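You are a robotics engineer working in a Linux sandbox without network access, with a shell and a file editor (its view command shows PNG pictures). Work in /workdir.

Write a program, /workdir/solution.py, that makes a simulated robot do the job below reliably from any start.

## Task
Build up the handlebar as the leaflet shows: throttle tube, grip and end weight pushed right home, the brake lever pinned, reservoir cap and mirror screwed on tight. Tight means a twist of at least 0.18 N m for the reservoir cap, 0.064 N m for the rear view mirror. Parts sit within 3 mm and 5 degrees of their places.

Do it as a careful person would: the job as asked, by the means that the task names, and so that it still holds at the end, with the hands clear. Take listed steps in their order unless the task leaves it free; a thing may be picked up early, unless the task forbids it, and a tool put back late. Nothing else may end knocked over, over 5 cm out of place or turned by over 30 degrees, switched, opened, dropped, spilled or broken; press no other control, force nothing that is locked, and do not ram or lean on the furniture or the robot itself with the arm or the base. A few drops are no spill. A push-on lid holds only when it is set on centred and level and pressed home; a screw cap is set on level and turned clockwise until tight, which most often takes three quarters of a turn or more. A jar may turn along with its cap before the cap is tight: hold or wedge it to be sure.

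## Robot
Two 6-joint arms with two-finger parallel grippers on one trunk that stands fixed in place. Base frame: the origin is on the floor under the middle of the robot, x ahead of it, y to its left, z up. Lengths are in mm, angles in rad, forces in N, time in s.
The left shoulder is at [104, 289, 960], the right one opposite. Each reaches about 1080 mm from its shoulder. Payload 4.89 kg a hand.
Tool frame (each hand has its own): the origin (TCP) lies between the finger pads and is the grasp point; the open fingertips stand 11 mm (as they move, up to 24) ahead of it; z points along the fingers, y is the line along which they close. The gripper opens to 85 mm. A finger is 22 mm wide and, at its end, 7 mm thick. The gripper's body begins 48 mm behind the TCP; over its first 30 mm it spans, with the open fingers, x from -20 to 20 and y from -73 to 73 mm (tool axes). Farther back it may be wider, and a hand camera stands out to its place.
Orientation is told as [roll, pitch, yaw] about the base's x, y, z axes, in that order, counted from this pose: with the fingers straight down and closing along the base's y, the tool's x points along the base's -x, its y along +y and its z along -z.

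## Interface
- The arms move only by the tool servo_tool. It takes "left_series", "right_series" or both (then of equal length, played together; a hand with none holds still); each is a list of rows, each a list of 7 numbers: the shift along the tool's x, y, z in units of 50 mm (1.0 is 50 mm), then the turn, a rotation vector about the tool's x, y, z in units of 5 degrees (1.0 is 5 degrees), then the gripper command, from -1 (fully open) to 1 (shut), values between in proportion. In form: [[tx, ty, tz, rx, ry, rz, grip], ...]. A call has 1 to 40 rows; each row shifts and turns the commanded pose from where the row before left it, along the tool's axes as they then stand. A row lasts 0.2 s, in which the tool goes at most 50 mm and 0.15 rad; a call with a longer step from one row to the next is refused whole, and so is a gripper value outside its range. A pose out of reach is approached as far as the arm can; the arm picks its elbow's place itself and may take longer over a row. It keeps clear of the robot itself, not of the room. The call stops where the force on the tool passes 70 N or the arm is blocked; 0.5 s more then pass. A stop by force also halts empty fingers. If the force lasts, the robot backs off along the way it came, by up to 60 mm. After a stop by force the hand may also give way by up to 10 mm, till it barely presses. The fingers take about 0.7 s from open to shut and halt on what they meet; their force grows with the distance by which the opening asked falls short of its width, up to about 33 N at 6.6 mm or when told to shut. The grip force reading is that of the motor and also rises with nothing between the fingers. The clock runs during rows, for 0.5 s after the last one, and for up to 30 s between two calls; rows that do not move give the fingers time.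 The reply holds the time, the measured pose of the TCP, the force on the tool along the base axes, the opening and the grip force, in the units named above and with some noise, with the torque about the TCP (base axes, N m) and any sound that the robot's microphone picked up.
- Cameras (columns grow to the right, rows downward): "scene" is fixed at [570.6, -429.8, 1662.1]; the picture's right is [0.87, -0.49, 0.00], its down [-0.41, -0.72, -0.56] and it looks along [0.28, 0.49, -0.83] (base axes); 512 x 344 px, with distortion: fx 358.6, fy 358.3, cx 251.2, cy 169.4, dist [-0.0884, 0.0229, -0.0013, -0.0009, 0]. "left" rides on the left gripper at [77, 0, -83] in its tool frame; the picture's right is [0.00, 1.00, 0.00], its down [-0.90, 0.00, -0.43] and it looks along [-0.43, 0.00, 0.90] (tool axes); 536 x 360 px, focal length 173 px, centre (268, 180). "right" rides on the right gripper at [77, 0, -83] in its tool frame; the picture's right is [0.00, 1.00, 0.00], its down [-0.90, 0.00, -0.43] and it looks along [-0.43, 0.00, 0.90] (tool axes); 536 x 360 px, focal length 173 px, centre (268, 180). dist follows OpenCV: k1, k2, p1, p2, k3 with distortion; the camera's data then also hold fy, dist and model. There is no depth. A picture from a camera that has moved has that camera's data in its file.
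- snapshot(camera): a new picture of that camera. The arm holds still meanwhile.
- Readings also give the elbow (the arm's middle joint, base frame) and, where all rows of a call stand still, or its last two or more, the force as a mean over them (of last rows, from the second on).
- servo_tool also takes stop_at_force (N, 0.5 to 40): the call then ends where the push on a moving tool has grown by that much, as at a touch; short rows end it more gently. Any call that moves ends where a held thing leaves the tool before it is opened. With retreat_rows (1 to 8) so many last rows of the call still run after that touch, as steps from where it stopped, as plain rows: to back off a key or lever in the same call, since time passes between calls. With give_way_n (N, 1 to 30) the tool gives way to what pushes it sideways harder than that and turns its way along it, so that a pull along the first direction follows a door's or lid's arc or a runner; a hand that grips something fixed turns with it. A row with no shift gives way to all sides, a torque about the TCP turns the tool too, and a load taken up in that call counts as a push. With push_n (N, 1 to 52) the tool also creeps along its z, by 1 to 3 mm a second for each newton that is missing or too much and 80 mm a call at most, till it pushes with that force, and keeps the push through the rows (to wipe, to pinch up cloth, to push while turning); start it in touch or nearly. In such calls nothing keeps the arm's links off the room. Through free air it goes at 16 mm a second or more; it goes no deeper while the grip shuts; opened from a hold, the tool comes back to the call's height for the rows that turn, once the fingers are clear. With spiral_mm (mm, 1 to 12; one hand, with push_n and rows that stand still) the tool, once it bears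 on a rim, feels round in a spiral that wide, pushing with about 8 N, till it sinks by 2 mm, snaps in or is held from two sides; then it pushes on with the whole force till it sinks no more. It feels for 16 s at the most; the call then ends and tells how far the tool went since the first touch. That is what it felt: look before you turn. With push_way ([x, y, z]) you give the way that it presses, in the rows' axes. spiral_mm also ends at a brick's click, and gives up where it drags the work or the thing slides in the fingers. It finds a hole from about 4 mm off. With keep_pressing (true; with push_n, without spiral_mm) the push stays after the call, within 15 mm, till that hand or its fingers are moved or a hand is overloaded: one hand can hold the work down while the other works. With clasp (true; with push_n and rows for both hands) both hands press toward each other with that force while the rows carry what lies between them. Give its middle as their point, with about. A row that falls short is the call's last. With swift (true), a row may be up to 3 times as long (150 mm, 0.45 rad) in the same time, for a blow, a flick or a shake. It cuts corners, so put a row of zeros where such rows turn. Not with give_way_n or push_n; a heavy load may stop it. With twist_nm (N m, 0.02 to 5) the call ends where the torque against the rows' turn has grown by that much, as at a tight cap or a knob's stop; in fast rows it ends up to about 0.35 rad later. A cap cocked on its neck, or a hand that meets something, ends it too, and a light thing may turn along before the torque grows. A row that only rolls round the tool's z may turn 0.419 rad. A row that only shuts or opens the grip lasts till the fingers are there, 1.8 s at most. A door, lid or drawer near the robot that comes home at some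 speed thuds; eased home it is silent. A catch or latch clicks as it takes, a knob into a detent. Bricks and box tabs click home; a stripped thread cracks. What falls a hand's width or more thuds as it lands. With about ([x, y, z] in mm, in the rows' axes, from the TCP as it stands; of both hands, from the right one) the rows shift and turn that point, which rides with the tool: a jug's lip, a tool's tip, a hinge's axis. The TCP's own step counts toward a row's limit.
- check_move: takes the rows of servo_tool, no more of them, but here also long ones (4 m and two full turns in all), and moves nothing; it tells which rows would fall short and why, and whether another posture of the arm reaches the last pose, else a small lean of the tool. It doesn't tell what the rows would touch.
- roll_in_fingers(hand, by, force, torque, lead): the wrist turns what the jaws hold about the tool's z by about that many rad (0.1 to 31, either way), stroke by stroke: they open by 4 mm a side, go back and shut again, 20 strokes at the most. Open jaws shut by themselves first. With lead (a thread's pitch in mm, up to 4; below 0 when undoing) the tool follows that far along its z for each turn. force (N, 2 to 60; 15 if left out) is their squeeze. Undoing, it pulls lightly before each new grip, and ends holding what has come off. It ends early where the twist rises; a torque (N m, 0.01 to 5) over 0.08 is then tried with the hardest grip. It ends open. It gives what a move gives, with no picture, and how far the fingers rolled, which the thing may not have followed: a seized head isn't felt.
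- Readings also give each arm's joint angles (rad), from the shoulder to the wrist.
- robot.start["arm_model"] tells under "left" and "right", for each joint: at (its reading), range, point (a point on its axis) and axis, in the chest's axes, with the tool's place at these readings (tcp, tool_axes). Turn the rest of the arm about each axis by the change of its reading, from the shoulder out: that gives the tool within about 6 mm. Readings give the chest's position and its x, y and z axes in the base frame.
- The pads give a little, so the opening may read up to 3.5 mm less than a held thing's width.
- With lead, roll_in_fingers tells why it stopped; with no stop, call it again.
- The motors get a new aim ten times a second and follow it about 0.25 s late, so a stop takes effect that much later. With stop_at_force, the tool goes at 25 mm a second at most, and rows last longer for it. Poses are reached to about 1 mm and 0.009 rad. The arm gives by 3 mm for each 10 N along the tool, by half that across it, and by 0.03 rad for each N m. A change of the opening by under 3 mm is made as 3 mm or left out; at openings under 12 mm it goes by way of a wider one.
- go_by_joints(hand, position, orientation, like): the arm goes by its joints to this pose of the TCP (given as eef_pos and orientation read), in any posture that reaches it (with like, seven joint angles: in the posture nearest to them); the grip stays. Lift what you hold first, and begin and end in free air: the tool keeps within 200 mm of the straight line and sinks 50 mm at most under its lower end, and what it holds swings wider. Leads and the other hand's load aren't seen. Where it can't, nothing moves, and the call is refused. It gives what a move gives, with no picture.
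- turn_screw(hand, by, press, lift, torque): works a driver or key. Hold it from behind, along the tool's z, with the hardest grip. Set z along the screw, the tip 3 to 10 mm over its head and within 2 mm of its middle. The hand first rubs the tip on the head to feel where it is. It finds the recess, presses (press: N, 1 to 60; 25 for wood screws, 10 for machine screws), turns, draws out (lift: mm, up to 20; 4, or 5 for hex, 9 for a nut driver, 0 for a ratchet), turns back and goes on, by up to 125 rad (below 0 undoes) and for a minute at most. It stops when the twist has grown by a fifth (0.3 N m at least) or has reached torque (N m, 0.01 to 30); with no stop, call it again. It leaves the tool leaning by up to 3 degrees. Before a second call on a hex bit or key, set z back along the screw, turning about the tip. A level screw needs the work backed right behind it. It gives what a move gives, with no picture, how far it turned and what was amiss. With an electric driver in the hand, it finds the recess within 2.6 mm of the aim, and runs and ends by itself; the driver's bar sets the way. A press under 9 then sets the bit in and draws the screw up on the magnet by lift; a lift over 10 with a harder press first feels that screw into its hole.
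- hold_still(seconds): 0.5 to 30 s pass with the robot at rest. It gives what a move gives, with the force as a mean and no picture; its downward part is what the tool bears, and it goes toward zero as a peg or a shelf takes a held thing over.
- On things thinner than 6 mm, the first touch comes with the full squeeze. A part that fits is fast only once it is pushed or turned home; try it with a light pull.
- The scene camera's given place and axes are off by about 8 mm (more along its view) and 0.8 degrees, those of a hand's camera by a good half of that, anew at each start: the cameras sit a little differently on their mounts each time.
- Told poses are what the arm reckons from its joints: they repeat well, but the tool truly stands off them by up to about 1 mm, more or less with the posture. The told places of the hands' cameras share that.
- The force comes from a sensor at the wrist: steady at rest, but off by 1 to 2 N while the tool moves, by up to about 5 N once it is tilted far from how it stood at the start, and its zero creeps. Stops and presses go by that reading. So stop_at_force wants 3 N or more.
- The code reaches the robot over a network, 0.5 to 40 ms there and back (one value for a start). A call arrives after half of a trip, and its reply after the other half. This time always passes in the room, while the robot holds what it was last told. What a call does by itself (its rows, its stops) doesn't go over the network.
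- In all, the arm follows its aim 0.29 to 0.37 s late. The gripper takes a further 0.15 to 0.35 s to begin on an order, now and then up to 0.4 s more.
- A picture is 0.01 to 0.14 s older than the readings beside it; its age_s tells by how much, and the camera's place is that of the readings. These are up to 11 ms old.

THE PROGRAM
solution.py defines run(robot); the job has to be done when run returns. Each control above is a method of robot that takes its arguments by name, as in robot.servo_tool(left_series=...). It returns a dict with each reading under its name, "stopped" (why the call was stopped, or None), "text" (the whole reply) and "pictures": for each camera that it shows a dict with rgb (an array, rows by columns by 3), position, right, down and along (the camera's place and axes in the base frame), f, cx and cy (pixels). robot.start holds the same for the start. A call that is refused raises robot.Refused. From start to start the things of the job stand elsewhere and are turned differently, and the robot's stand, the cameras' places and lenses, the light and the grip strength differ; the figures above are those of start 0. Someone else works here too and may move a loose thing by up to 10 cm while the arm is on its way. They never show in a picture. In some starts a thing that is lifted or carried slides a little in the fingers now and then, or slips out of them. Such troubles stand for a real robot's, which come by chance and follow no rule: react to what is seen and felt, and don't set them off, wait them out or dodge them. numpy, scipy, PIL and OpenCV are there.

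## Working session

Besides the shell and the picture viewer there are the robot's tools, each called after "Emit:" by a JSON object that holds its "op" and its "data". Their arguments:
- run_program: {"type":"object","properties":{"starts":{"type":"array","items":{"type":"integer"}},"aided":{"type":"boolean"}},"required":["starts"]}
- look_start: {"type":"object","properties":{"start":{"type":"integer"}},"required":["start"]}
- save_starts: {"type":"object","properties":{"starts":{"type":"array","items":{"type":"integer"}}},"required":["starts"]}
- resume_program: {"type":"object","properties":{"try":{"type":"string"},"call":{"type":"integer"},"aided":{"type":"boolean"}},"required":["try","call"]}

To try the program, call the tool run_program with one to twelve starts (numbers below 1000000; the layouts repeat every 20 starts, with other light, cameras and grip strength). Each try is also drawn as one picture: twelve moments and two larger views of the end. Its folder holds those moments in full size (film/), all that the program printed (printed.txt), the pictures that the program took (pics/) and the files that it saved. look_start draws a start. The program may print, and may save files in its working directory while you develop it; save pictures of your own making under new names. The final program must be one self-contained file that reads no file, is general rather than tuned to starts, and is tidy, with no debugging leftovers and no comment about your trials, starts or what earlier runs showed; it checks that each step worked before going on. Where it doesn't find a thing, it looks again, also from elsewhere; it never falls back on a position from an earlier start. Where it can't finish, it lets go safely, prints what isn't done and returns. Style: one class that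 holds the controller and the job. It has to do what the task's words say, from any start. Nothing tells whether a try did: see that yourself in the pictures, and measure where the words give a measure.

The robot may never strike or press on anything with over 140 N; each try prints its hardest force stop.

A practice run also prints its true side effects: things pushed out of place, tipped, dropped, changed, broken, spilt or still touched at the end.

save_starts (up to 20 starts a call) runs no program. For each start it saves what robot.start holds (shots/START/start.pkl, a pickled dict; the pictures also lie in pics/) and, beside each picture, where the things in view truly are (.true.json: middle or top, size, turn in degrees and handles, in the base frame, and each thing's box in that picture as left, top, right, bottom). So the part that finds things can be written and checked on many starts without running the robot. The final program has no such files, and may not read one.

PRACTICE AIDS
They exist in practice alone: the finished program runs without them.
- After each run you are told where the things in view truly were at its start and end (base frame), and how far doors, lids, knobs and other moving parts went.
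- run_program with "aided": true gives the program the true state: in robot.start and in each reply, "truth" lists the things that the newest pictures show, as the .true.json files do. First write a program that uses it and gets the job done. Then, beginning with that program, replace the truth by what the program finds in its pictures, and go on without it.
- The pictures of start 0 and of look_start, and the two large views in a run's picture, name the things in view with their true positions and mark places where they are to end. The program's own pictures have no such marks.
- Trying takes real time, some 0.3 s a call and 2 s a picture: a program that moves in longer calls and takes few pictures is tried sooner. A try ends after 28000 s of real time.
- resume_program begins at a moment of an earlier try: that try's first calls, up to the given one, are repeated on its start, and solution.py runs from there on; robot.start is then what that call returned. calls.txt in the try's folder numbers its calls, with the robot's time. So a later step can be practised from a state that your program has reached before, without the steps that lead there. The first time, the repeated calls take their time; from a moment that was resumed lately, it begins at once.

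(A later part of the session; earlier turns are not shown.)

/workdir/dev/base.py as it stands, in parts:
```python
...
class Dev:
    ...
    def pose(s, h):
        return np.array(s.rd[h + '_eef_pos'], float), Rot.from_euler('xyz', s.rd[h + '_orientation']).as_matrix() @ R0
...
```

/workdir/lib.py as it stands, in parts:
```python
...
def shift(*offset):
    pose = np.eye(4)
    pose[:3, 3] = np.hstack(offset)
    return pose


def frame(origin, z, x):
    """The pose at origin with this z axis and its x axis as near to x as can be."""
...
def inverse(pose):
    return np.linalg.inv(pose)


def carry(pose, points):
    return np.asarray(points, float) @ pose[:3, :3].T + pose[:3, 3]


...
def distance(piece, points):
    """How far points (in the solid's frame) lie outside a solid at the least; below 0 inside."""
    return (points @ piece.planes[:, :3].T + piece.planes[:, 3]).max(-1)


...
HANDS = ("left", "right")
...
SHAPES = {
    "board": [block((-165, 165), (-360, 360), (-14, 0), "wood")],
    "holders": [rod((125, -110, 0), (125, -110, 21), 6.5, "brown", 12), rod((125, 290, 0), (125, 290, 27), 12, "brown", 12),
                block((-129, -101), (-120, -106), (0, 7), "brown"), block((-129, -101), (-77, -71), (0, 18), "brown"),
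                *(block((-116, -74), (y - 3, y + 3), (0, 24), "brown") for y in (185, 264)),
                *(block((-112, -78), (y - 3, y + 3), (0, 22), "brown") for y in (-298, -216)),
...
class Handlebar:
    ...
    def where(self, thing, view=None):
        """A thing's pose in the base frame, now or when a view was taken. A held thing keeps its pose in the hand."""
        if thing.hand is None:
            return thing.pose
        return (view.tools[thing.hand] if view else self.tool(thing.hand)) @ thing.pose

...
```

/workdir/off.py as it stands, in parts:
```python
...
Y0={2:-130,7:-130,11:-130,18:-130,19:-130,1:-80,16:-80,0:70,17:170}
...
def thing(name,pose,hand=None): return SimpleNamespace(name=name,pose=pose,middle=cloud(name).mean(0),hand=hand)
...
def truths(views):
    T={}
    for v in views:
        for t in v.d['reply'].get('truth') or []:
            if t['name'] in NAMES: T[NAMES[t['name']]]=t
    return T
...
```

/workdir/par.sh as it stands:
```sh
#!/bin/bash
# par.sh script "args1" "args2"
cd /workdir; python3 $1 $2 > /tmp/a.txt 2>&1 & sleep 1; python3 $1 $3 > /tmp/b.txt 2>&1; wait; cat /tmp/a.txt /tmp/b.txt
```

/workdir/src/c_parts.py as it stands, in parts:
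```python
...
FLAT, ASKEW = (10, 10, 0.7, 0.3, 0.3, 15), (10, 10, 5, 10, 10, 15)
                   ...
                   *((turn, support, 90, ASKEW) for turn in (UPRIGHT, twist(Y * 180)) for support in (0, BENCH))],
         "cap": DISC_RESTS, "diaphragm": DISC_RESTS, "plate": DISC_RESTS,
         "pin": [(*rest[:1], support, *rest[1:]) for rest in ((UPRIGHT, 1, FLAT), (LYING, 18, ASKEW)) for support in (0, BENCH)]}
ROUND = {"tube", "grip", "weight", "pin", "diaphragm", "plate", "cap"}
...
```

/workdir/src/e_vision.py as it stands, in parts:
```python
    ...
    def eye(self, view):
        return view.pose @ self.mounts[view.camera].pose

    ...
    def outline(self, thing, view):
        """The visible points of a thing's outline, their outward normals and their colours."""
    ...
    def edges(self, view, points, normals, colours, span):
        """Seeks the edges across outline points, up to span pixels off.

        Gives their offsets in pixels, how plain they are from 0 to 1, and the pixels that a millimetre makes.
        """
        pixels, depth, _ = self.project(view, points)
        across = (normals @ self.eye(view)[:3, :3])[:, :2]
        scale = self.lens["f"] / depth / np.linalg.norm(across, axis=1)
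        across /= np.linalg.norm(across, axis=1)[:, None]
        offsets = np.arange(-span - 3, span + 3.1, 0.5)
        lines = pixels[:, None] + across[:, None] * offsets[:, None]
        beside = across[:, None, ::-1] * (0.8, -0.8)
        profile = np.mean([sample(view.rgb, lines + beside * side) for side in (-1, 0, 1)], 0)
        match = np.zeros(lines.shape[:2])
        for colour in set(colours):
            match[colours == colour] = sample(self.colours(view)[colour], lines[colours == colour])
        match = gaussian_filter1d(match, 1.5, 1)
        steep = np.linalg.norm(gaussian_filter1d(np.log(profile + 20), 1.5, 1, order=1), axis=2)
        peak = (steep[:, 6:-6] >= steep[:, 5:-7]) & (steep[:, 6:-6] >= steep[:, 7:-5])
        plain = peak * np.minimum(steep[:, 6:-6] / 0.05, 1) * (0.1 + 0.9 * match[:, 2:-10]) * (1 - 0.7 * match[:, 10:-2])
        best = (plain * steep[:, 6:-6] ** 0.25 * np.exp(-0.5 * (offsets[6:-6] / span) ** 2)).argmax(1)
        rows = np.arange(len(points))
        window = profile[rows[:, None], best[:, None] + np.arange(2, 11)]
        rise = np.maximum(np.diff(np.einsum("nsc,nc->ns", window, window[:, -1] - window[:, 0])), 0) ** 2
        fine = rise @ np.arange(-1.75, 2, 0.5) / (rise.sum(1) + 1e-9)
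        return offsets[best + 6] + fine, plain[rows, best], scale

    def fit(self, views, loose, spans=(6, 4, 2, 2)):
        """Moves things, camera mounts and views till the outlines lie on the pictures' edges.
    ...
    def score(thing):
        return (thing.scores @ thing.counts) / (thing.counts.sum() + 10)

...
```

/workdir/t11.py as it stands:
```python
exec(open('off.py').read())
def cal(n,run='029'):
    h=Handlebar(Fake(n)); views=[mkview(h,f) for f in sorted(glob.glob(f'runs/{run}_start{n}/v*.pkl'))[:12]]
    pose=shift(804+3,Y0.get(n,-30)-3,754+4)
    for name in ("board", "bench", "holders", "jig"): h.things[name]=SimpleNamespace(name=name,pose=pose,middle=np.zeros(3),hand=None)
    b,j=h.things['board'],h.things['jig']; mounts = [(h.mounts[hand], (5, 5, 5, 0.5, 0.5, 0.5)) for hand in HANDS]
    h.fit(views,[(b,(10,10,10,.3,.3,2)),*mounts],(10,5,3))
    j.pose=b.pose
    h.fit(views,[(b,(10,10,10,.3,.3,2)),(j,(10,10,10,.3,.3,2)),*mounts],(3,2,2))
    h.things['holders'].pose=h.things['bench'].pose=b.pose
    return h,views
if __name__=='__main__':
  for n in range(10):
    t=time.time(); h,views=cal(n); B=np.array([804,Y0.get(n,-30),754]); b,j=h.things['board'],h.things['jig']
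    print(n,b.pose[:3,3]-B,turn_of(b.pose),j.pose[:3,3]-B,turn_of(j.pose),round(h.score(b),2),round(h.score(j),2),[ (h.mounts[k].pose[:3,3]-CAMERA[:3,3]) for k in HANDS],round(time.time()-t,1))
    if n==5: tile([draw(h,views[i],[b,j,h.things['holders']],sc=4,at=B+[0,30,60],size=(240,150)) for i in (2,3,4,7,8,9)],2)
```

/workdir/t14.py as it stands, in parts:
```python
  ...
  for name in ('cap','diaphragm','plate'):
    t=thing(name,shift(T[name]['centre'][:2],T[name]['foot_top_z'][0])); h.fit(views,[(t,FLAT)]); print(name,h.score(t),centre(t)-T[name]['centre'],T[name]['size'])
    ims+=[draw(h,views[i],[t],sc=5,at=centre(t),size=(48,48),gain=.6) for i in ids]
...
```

View /workdir/v/a.png

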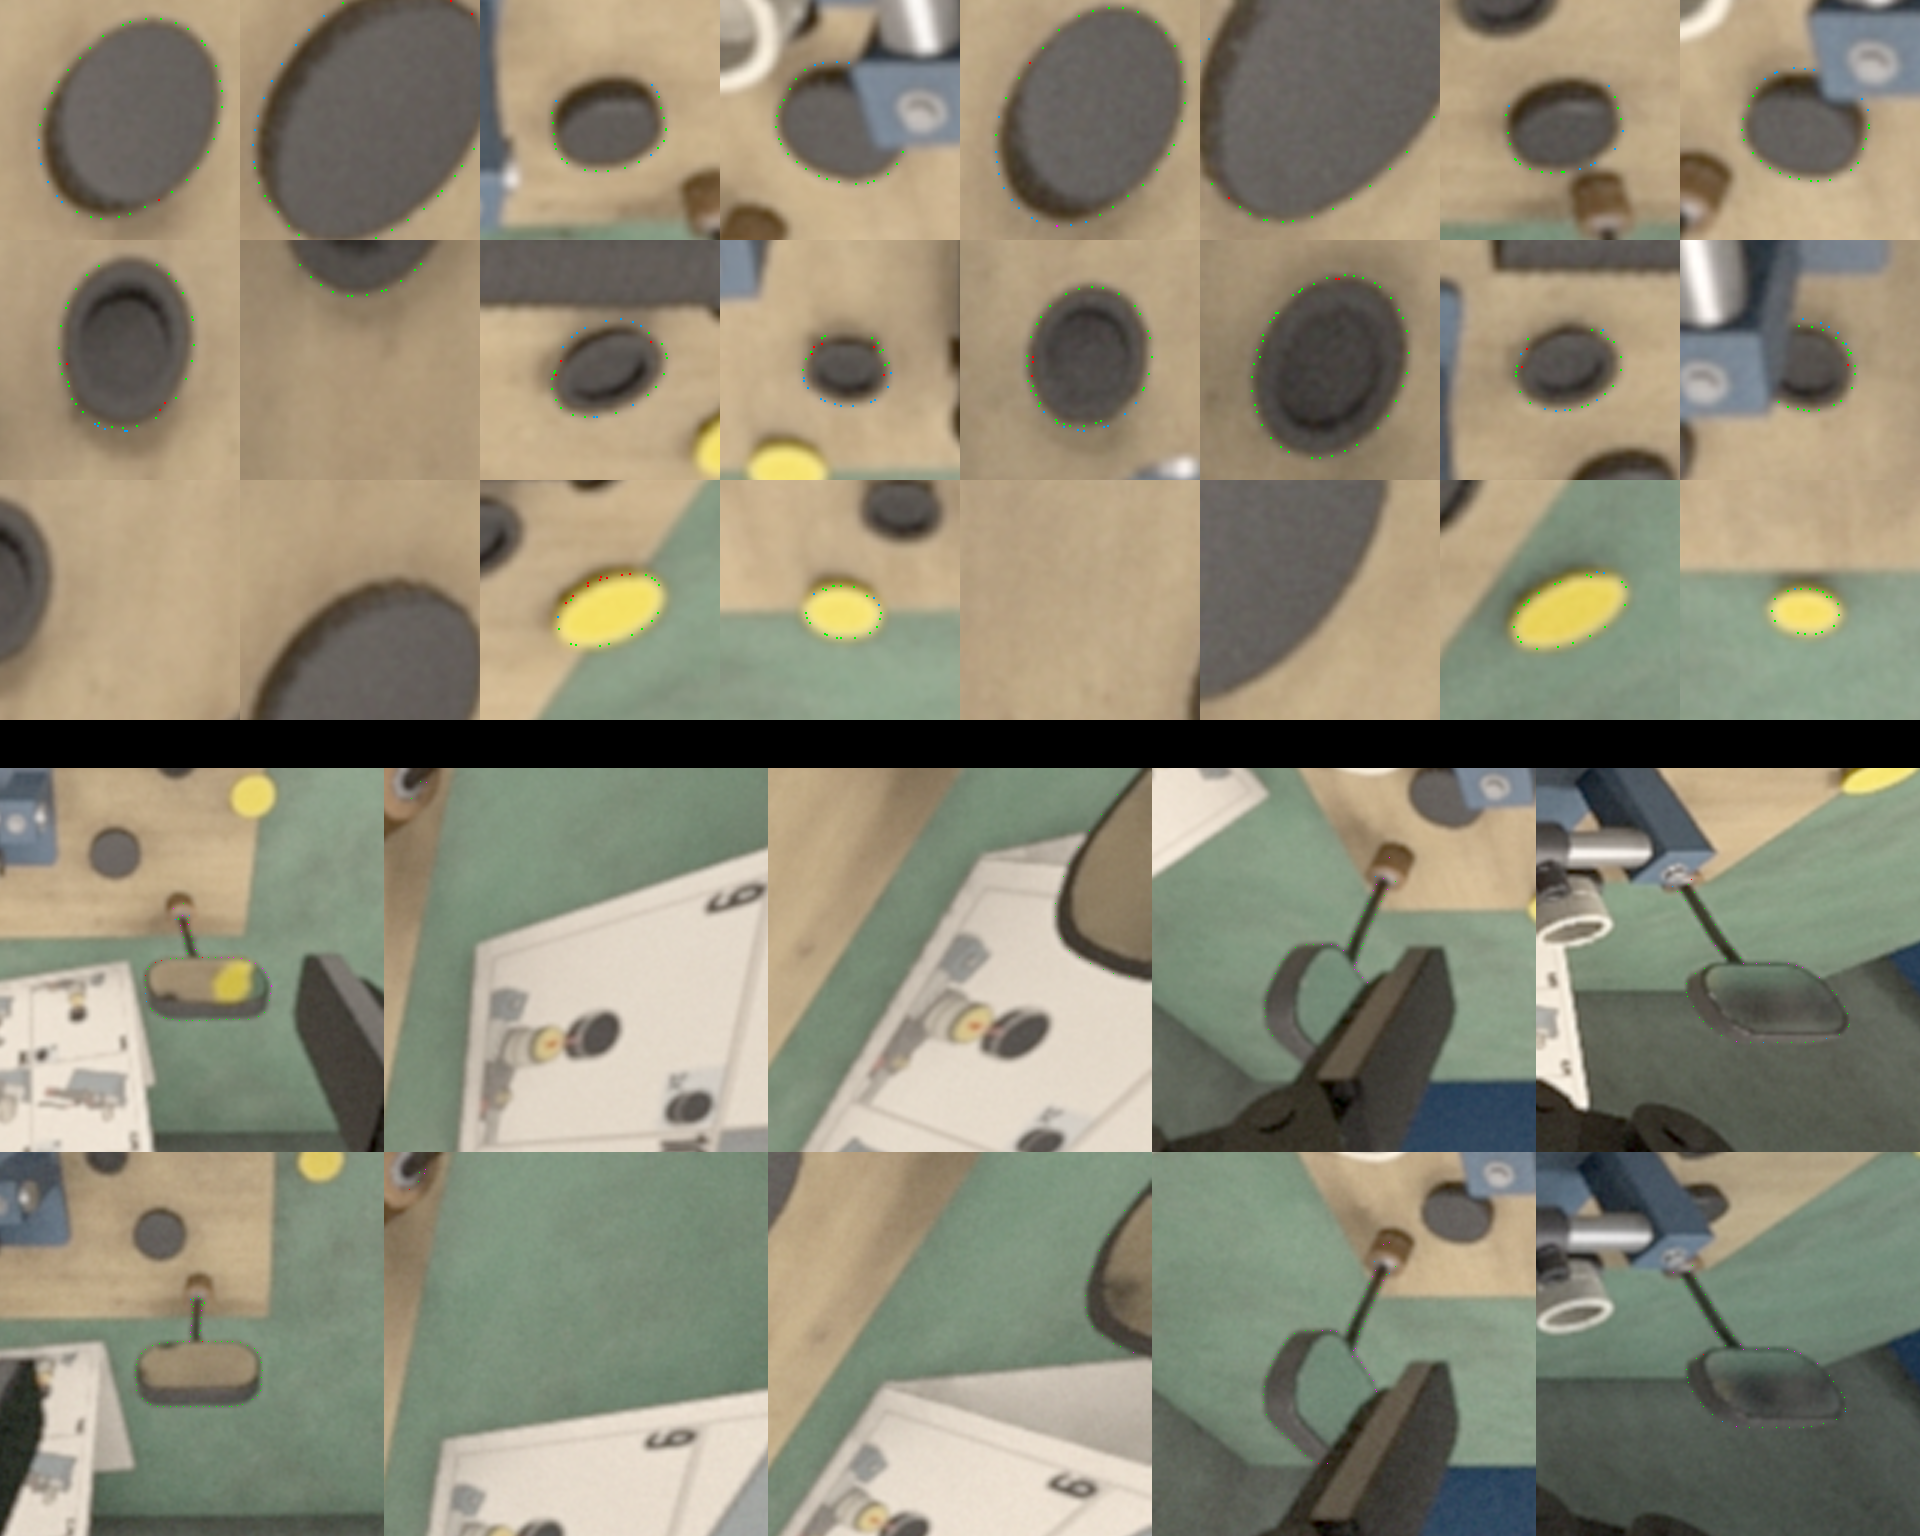

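```bash
cd /workdir; sed -i 's/window = profile\[rows\[:, None\], best\[:, None\] + np.arange(2, 11)\]/window = profile[rows[:, None], best[:, None] + np.arange(2, 11)] ** GAMMA/' src/e_vision.py; echo "GAMMA = 1" >> src/c_parts.py; cat > t15.py <<'E'
exec(open('t11.py').read().split("if __name__")[0])
for GAMMA in map(float,sys.argv[1:]):
  R={}
  for n in (0,2,5,8,9):
    h,views=cal(n); T=truths(views); B=h.things['board'].pose
    R.setdefault('bz',[]).append(B[2,3]-754); R.setdefault('jz',[]).append(h.things['jig'].pose[2,3]-754); R.setdefault('score',[]).append(h.score(h.things['jig']))
    for name in ('cap','diaphragm','plate','board','jig'):
        if name in h.things: t=h.things[name]
        else: t=thing(name,shift(T[name]['centre'][:2],T[name]['foot_top_z'][0])); h.fit(views,[(t,FLAT)])
        O=[]
        for v in views:
            P,N,C=h.outline(t,v)
            if len(P): o,pl,sc=h.edges(v,P,N,C,2); O.append(np.c_[o,sc][pl>.4])
        O=np.vstack(O); R.setdefault(name,[]).append([np.median(O[:,0]),np.median(abs(O[:,0]-np.median(O[:,0])))])
  print(GAMMA,{k:np.mean(v,0).round(2) for k,v in R.items()}, np.round(R['bz'],1))
E
./par.sh t15.py "1 2.2" "1.6 2.8"
```

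```text
1.0 {'bz': np.float64(0.32), 'jz': np.float64(1.29), 'score': np.float64(0.67), 'cap': array([-0.18,  0.17]), 'diaphragm': array([-0.21,  0.3 ]), 'plate': array([-0.16,  0.23]), 'board': array([-0.01,  0.13]), 'jig': array([0.02, 0.27])} [-0.4  0.9  0.9  0.4 -0.1]
2.2 {'bz': np.float64(-0.82), 'jz': np.float64(0.97), 'score': np.float64(0.64), 'cap': array([-0.01,  0.14]), 'diaphragm': array([-0.02,  0.24]), 'plate': array([-0.31,  0.28]), 'board': array([-0.03,  0.14]), 'jig': array([0.06, 0.34])} [-1.4 -0.6 -0.3 -0.3 -1.5]
1.6 {'bz': np.float64(-0.28), 'jz': np.float64(1.1), 'score': np.float64(0.66), 'cap': array([-0.1 ,  0.15]), 'diaphragm': array([-0.13,  0.26]), 'plate': array([-0.24,  0.26]), 'board': array([-0.02,  0.13]), 'jig': array([0.03, 0.29])} [-0.9  0.   0.2  0.1 -0.8]
2.8 {'bz': np.float64(-1.36), 'jz': np.float64(0.83), 'score': np.float64(0.62), 'cap': array([0.07, 0.15]), 'diaphragm': array([0.07, 0.26]), 'plate': array([-0.34,  0.35]), 'board': array([-0.04,  0.14]), 'jig': array([0.1 , 0.39])} [-1.9 -1.3 -0.9 -0.7 -2.1]
```

```bash
cd /workdir; sed -i 's/ \*\* GAMMA//' src/e_vision.py; sed -i '/^GAMMA/d' src/c_parts.py; cat >> off.py <<'E'
def residuals(h,t,v,R,span=2):
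    P,N,C=h.outline(t,v)
    if not len(P): return
    o,pl,sc=h.edges(v,P,N,C,span); W=h.where(t,v); L=carry(inverse(W),P); n=N@W[:3,:3]
    k=np.array([abs(distance(p,L))+(C!=p.colour)*9 for p in SHAPES[t.name]]).argmin(0)
    for i in set(k): 
        m=(k==i)&(pl>.3); R.setdefault((t.name,i),[]).append(np.c_[o,sc,n,L][m])
def regress(R,round_=ROUND):
    for key in sorted(R):
        D=np.vstack(R[key]); o,sc,n=D[:,0],D[:,1],D[:,2:5]
        if len(o)<20: continue
        if key[0] in round_: A=np.c_[np.hypot(n[:,0],n[:,1]),np.maximum(-n[:,2],0)*-1,np.maximum(n[:,2],0)]; lab='r,z0,z1'
        else: A=np.stack([np.minimum(n,0),np.maximum(n,0)],-1).reshape(-1,6); lab='x0,x1,y0,y1,z0,z1'
        A=A*sc[:,None]; x=np.zeros(A.shape[1])
        for _ in range(8):
            w=1/(1+((o-A@x)/.4)**2); x=np.linalg.solve(A.T*w@A+np.eye(len(x))*3,A.T*w@o)
        p=SHAPES[key[0]][key[1]]; print(key,len(o),np.c_[p.points.min(0),p.points.max(0)].ravel().round(1).tolist(),lab,x.round(1),'mad',np.median(abs(o)).round(2),np.median(abs(o-A@x)).round(2))
E
cat > t16.py <<'E'
exec(open('t11.py').read().split("if __name__")[0])
R={}
for n in range(10):
    h,views=cal(n); T=truths(views); b,j=h.things['board'],h.things['jig']
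    B=shift(804,Y0.get(n,-30),754); b.pose=j.pose=h.things['holders'].pose=B
    ts=[thing('tube',B@frame((-95,-195.5,28),-Y,X)),thing('grip',B@frame((-95,289.5,32),-Y,X)),thing('weight',B@frame((-115,-66,22),-Y,X)),thing('lever',B@shift(95,-165,16)),thing('mirror',B@shift(125,290,1))]
    for name in ('cap','diaphragm','plate'):
        if T[name]['tilt']==0: ts.append(thing(name,shift(T[name]['centre'][:2],T[name]['foot_top_z'][0])))
    for t in ts: h.things[t.name]=t
    tight=(.01,)*6
    h.fit(views,[(b,tight),(j,tight)]+[(t,(.3,.3,.3,.1,.1,.1)) for t in ts]+[(h.mounts[k],(2,2,2,.2,.2,.2)) for k in HANDS]+[(v,(.7,.7,.7,.1,.1,.1)) for v in views],(3,2,2))
    for v in views:
        for t in h.things.values():
            if t.name!='bench': residuals(h,t,v,R)
regress(R)
E
python3 t16.py
```

```text
('board', np.int64(0)) 22427 [-165.0, 165.0, -360.0, 360.0, -14.0, 0.0] x0,x1,y0,y1,z0,z1 [-0.  -0.  -0.3  0.1  0.1 -0.2] mad 0.09 0.08
('cap', np.int64(0)) 2133 [-25.0, 25.0, -25.0, 25.0, 0.0, 18.0] r,z0,z1 [ 0.   1.9 -0.8] mad 0.27 0.15
('diaphragm', np.int64(0)) 832 [-20.0, 20.0, -20.0, 20.0, 9.0, 12.0] r,z0,z1 [-0.4 -0.3 -0.6] mad 0.37 0.27
('diaphragm', np.int64(1)) 317 [-17.0, 17.0, -17.0, 17.0, 0.0, 9.0] r,z0,z1 [0.1 1.4 0. ] mad 0.66 0.47
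('grip', np.int64(0)) 4671 [-17.6, 17.6, -17.6, 17.6, 4.0, 119.0] r,z0,z1 [-0.1 -0.  -0.9] mad 0.23 0.17
('grip', np.int64(1)) 997 [-22.0, 22.0, -22.0, 22.0, 0.0, 4.0] r,z0,z1 [-0.8 -0.1 -0.4] mad 0.38 0.15
('holders', np.int64(0)) 927 [118.5, 131.5, -116.5, -103.5, 0.0, 21.0] x0,x1,y0,y1,z0,z1 [-0.2  0.8 -1.4  0.8  0.3 -0.4] mad 0.48 0.23
('holders', np.int64(1)) 835 [113.0, 137.0, 278.0, 302.0, 0.0, 27.0] x0,x1,y0,y1,z0,z1 [-1.1  1.7 -1.5  1.9  0.5  0.7] mad 0.89 0.16
('holders', np.int64(2)) 265 [-129.0, -101.0, -120.0, -106.0, 0.0, 7.0] x0,x1,y0,y1,z0,z1 [ 0.7 -0.8 -0.1 -0.6  0.3 -0.2] mad 0.6 0.23
('holders', np.int64(3)) 676 [-129.0, -101.0, -77.0, -71.0, 0.0, 18.0] x0,x1,y0,y1,z0,z1 [ 0.4 -0.9 -1.8 -2.3  0.3 -0.6] mad 0.94 0.19
('holders', np.int64(4)) 961 [-116.0, -74.0, 182.0, 188.0, 0.0, 24.0] x0,x1,y0,y1,z0,z1 [-0.7  0.6  1.9  1.8  0.6 -0.7] mad 0.76 0.22
('holders', np.int64(5)) 432 [-116.0, -74.0, 261.0, 267.0, 0.0, 24.0] x0,x1,y0,y1,z0,z1 [-0.4  0.5  0.2 -0.3 -0.  -0.5] mad 0.55 0.42
('holders', np.int64(6)) 212 [-112.0, -78.0, -301.0, -295.0, 0.0, 22.0] x0,x1,y0,y1,z0,z1 [-0.4  0.8  0.3  0.1 -0.  -0.2] mad 0.59 0.33
('holders', np.int64(7)) 396 [-112.0, -78.0, -219.0, -213.0, 0.0, 22.0] x0,x1,y0,y1,z0,z1 [-1.3  0.8 -1.2 -1.4  0.3 -0.4] mad 0.84 0.23
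('holders', np.int64(8)) 819 [80.0, 132.0, -268.5, -261.5, 0.0, 12.0] x0,x1,y0,y1,z0,z1 [ 1.9  0.6 -0.2 -2.6  1.3 -1.2] mad 1.17 0.42
('holders', np.int64(9)) 782 [80.0, 132.0, -178.5, -171.5, 0.0, 12.0] x0,x1,y0,y1,z0,z1 [ 1.9  0.3 -1.7 -2.7  0.7 -0.7] mad 1.09 0.31
('jig', np.int64(0)) 8876 [-48.0, 78.0, -40.0, 170.0, 0.0, 8.0] x0,x1,y0,y1,z0,z1 [-0.3  0.2 -0.1 -0.1  0.8  1.2] mad 0.23 0.13
('jig', np.int64(1)) 1672 [-17.0, 17.0, 135.0, 165.0, 8.0, 95.0] x0,x1,y0,y1,z0,z1 [ 0.9 -0.4  1.6  0.6  0.   1.2] mad 0.39 0.19
('jig', np.int64(2)) 8392 [-11.0, 11.0, -118.0, 166.0, 69.0, 91.0] x0,x1,y0,y1,z0,z1 [ 0.1  0.1  0.5  1.7  0.  -0. ] mad 0.18 0.18
('jig', np.int64(3)) 1843 [-21.0, 21.0, 11.0, 42.0, 59.0, 101.0] x0,x1,y0,y1,z0,z1 [-0.1 -0.1  0.   0.8  0.4  0.3] mad 0.29 0.26
('jig', np.int64(4)) 1359 [-7.0, 7.0, 19.5, 33.5, 99.0, 104.6] x0,x1,y0,y1,z0,z1 [ 0.1 -1.4 -0.1  0.3  1.4  1.5] mad 0.64 0.26
('jig', np.int64(5)) 638 [-25.0, -19.0, 20.0, 33.0, 75.0, 85.0] x0,x1,y0,y1,z0,z1 [ 0.2 -0.3  0.6 -0.3 -0.9 -1.3] mad 0.52 0.42
('jig', np.int64(6)) 1312 [-16.5, 16.5, 62.0, 84.0, 63.5, 96.5] x0,x1,y0,y1,z0,z1 [ 0.1  0.   1.1  0.8  0.3 -0.1] mad 0.48 0.2
('jig', np.int64(7)) 522 [-9.0, 9.0, 65.0, 83.0, 90.0, 113.0] x0,x1,y0,y1,z0,z1 [ 0.2 -0.1 -0.4 -0.1  0.   0.2] mad 0.3 0.24
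('jig', np.int64(8)) 881 [26.0, 53.0, 24.0, 62.0, 71.0, 75.5] x0,x1,y0,y1,z0,z1 [-0.6 -0.  -0.3  0.   0.1 -0.3] mad 0.27 0.2
('jig', np.int64(9)) 785 [26.0, 53.0, 38.0, 62.0, 84.5, 89.0] x0,x1,y0,y1,z0,z1 [-0.1 -0.2 -0.9  0.5  0.2  0.6] mad 0.31 0.19
('jig', np.int64(10)) 466 [10.0, 44.0, 62.0, 82.0, 73.0, 87.0] x0,x1,y0,y1,z0,z1 [-0.   0.5  0.6  0.7 -0.   0.9] mad 0.87 0.73
('jig', np.int64(11)) 944 [30.5, 49.5, 62.0, 128.0, 70.5, 89.5] x0,x1,y0,y1,z0,z1 [-1.7  1.9 -0.   0.4 -0.9  1.1] mad 1.42 0.23
('jig', np.int64(12)) 3375 [22.2, 65.2, 89.0, 132.0, 89.0, 116.0] x0,x1,y0,y1,z0,z1 [ 0.4 -0.2  0.  -1.  -1.4  0.3] mad 0.37 0.22
('lever', np.int64(0)) 608 [0.5, 17.5, -28.5, -5.5, -4.0, 4.0] x0,x1,y0,y1,z0,z1 [ 0.9  0.4  0.5  0.1  0.2 -0. ] mad 0.34 0.3
('lever', np.int64(1)) 1318 [6.5, 27.5, -65.5, -17.5, -4.0, 4.0] x0,x1,y0,y1,z0,z1 [ 1.8  0.1  0.2  0.3  0.3 -0.2] mad 0.45 0.43
('lever', np.int64(2)) 1638 [14.5, 27.5, -113.5, -54.5, -4.0, 4.0] x0,x1,y0,y1,z0,z1 [ 0.1 -0.4 -0.6  0.4 -0.1  0.3] mad 0.45 0.42
('lever', np.int64(3)) 993 [14.5, 31.5, -148.5, -102.5, -4.0, 4.0] x0,x1,y0,y1,z0,z1 [ 1.2 -0.1  1.  -0.   0.8  0.3] mad 0.73 0.64
('lever', np.int64(4)) 1234 [-11.0, 11.0, -11.0, 11.0, -4.0, 4.0] x0,x1,y0,y1,z0,z1 [ 2.3 -0.3 -0.3 -0.9  1.2  0.2] mad 0.58 0.3
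('lever', np.int64(5)) 465 [17.7, 34.3, -151.3, -134.7, -8.3, 8.3] x0,x1,y0,y1,z0,z1 [-0.4  0.2  0.4  0.1 -0.4 -0.3] mad 0.65 0.59
('mirror', np.int64(0)) 1631 [-8.0, 8.0, -43.0, 53.0, 105.0, 161.0] x0,x1,y0,y1,z0,z1 [ 0.3 -0.3  0.2 -0.4 -0.6  0.2] mad 0.22 0.16
('mirror', np.int64(1)) 862 [-4.0, 4.0, -4.0, 4.0, 30.0, 85.0] x0,x1,y0,y1,z0,z1 [ 0.1  0.3 -0.1  0.1 -0.2  0. ] mad 0.16 0.12
('mirror', np.int64(2)) 198 [-4.0, 4.0, -3.9, 7.9, 84.3, 106.7] x0,x1,y0,y1,z0,z1 [-0.1 -0.   0.1  0.3 -0.2 -0. ] mad 0.18 0.13
('mirror', np.int64(4)) 201 [-7.0, 7.0, -7.0, 7.0, 11.0, 30.0] x0,x1,y0,y1,z0,z1 [ 0.2 -0.2  0.2 -0.3  0.1  0.2] mad 0.59 0.58
('plate', np.int64(0)) 1256 [-19.0, 19.0, -19.0, 19.0, 7.0, 11.0] r,z0,z1 [-0.4  1.8  0.4] mad 0.25 0.16
('plate', np.int64(1)) 139 [-12.0, 12.0, -12.0, 12.0, 0.0, 7.0] r,z0,z1 [-0.   0.1  0. ] mad 0.67 0.65
('tube', np.int64(0)) 3624 [-13.3, 13.3, -13.3, 13.3, 5.0, 125.0] r,z0,z1 [-0.5 -0.   0. ] mad 0.33 0.17
('tube', np.int64(1)) 1429 [-17.0, 17.0, -17.0, 17.0, 0.0, 5.0] r,z0,z1 [-0.2  0.1  0.8] mad 0.25 0.22
('weight', np.int64(0)) 2226 [-15.0, 15.0, -15.0, 15.0, 34.0, 60.0] r,z0,z1 [-0.4  0.3 -0.1] mad 0.27 0.16
('weight', np.int64(1)) 1757 [-8.5, 8.5, -8.5, 8.5, 0.0, 34.0] r,z0,z1 [-0.1  1.   0.4] mad 0.39 0.35
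```

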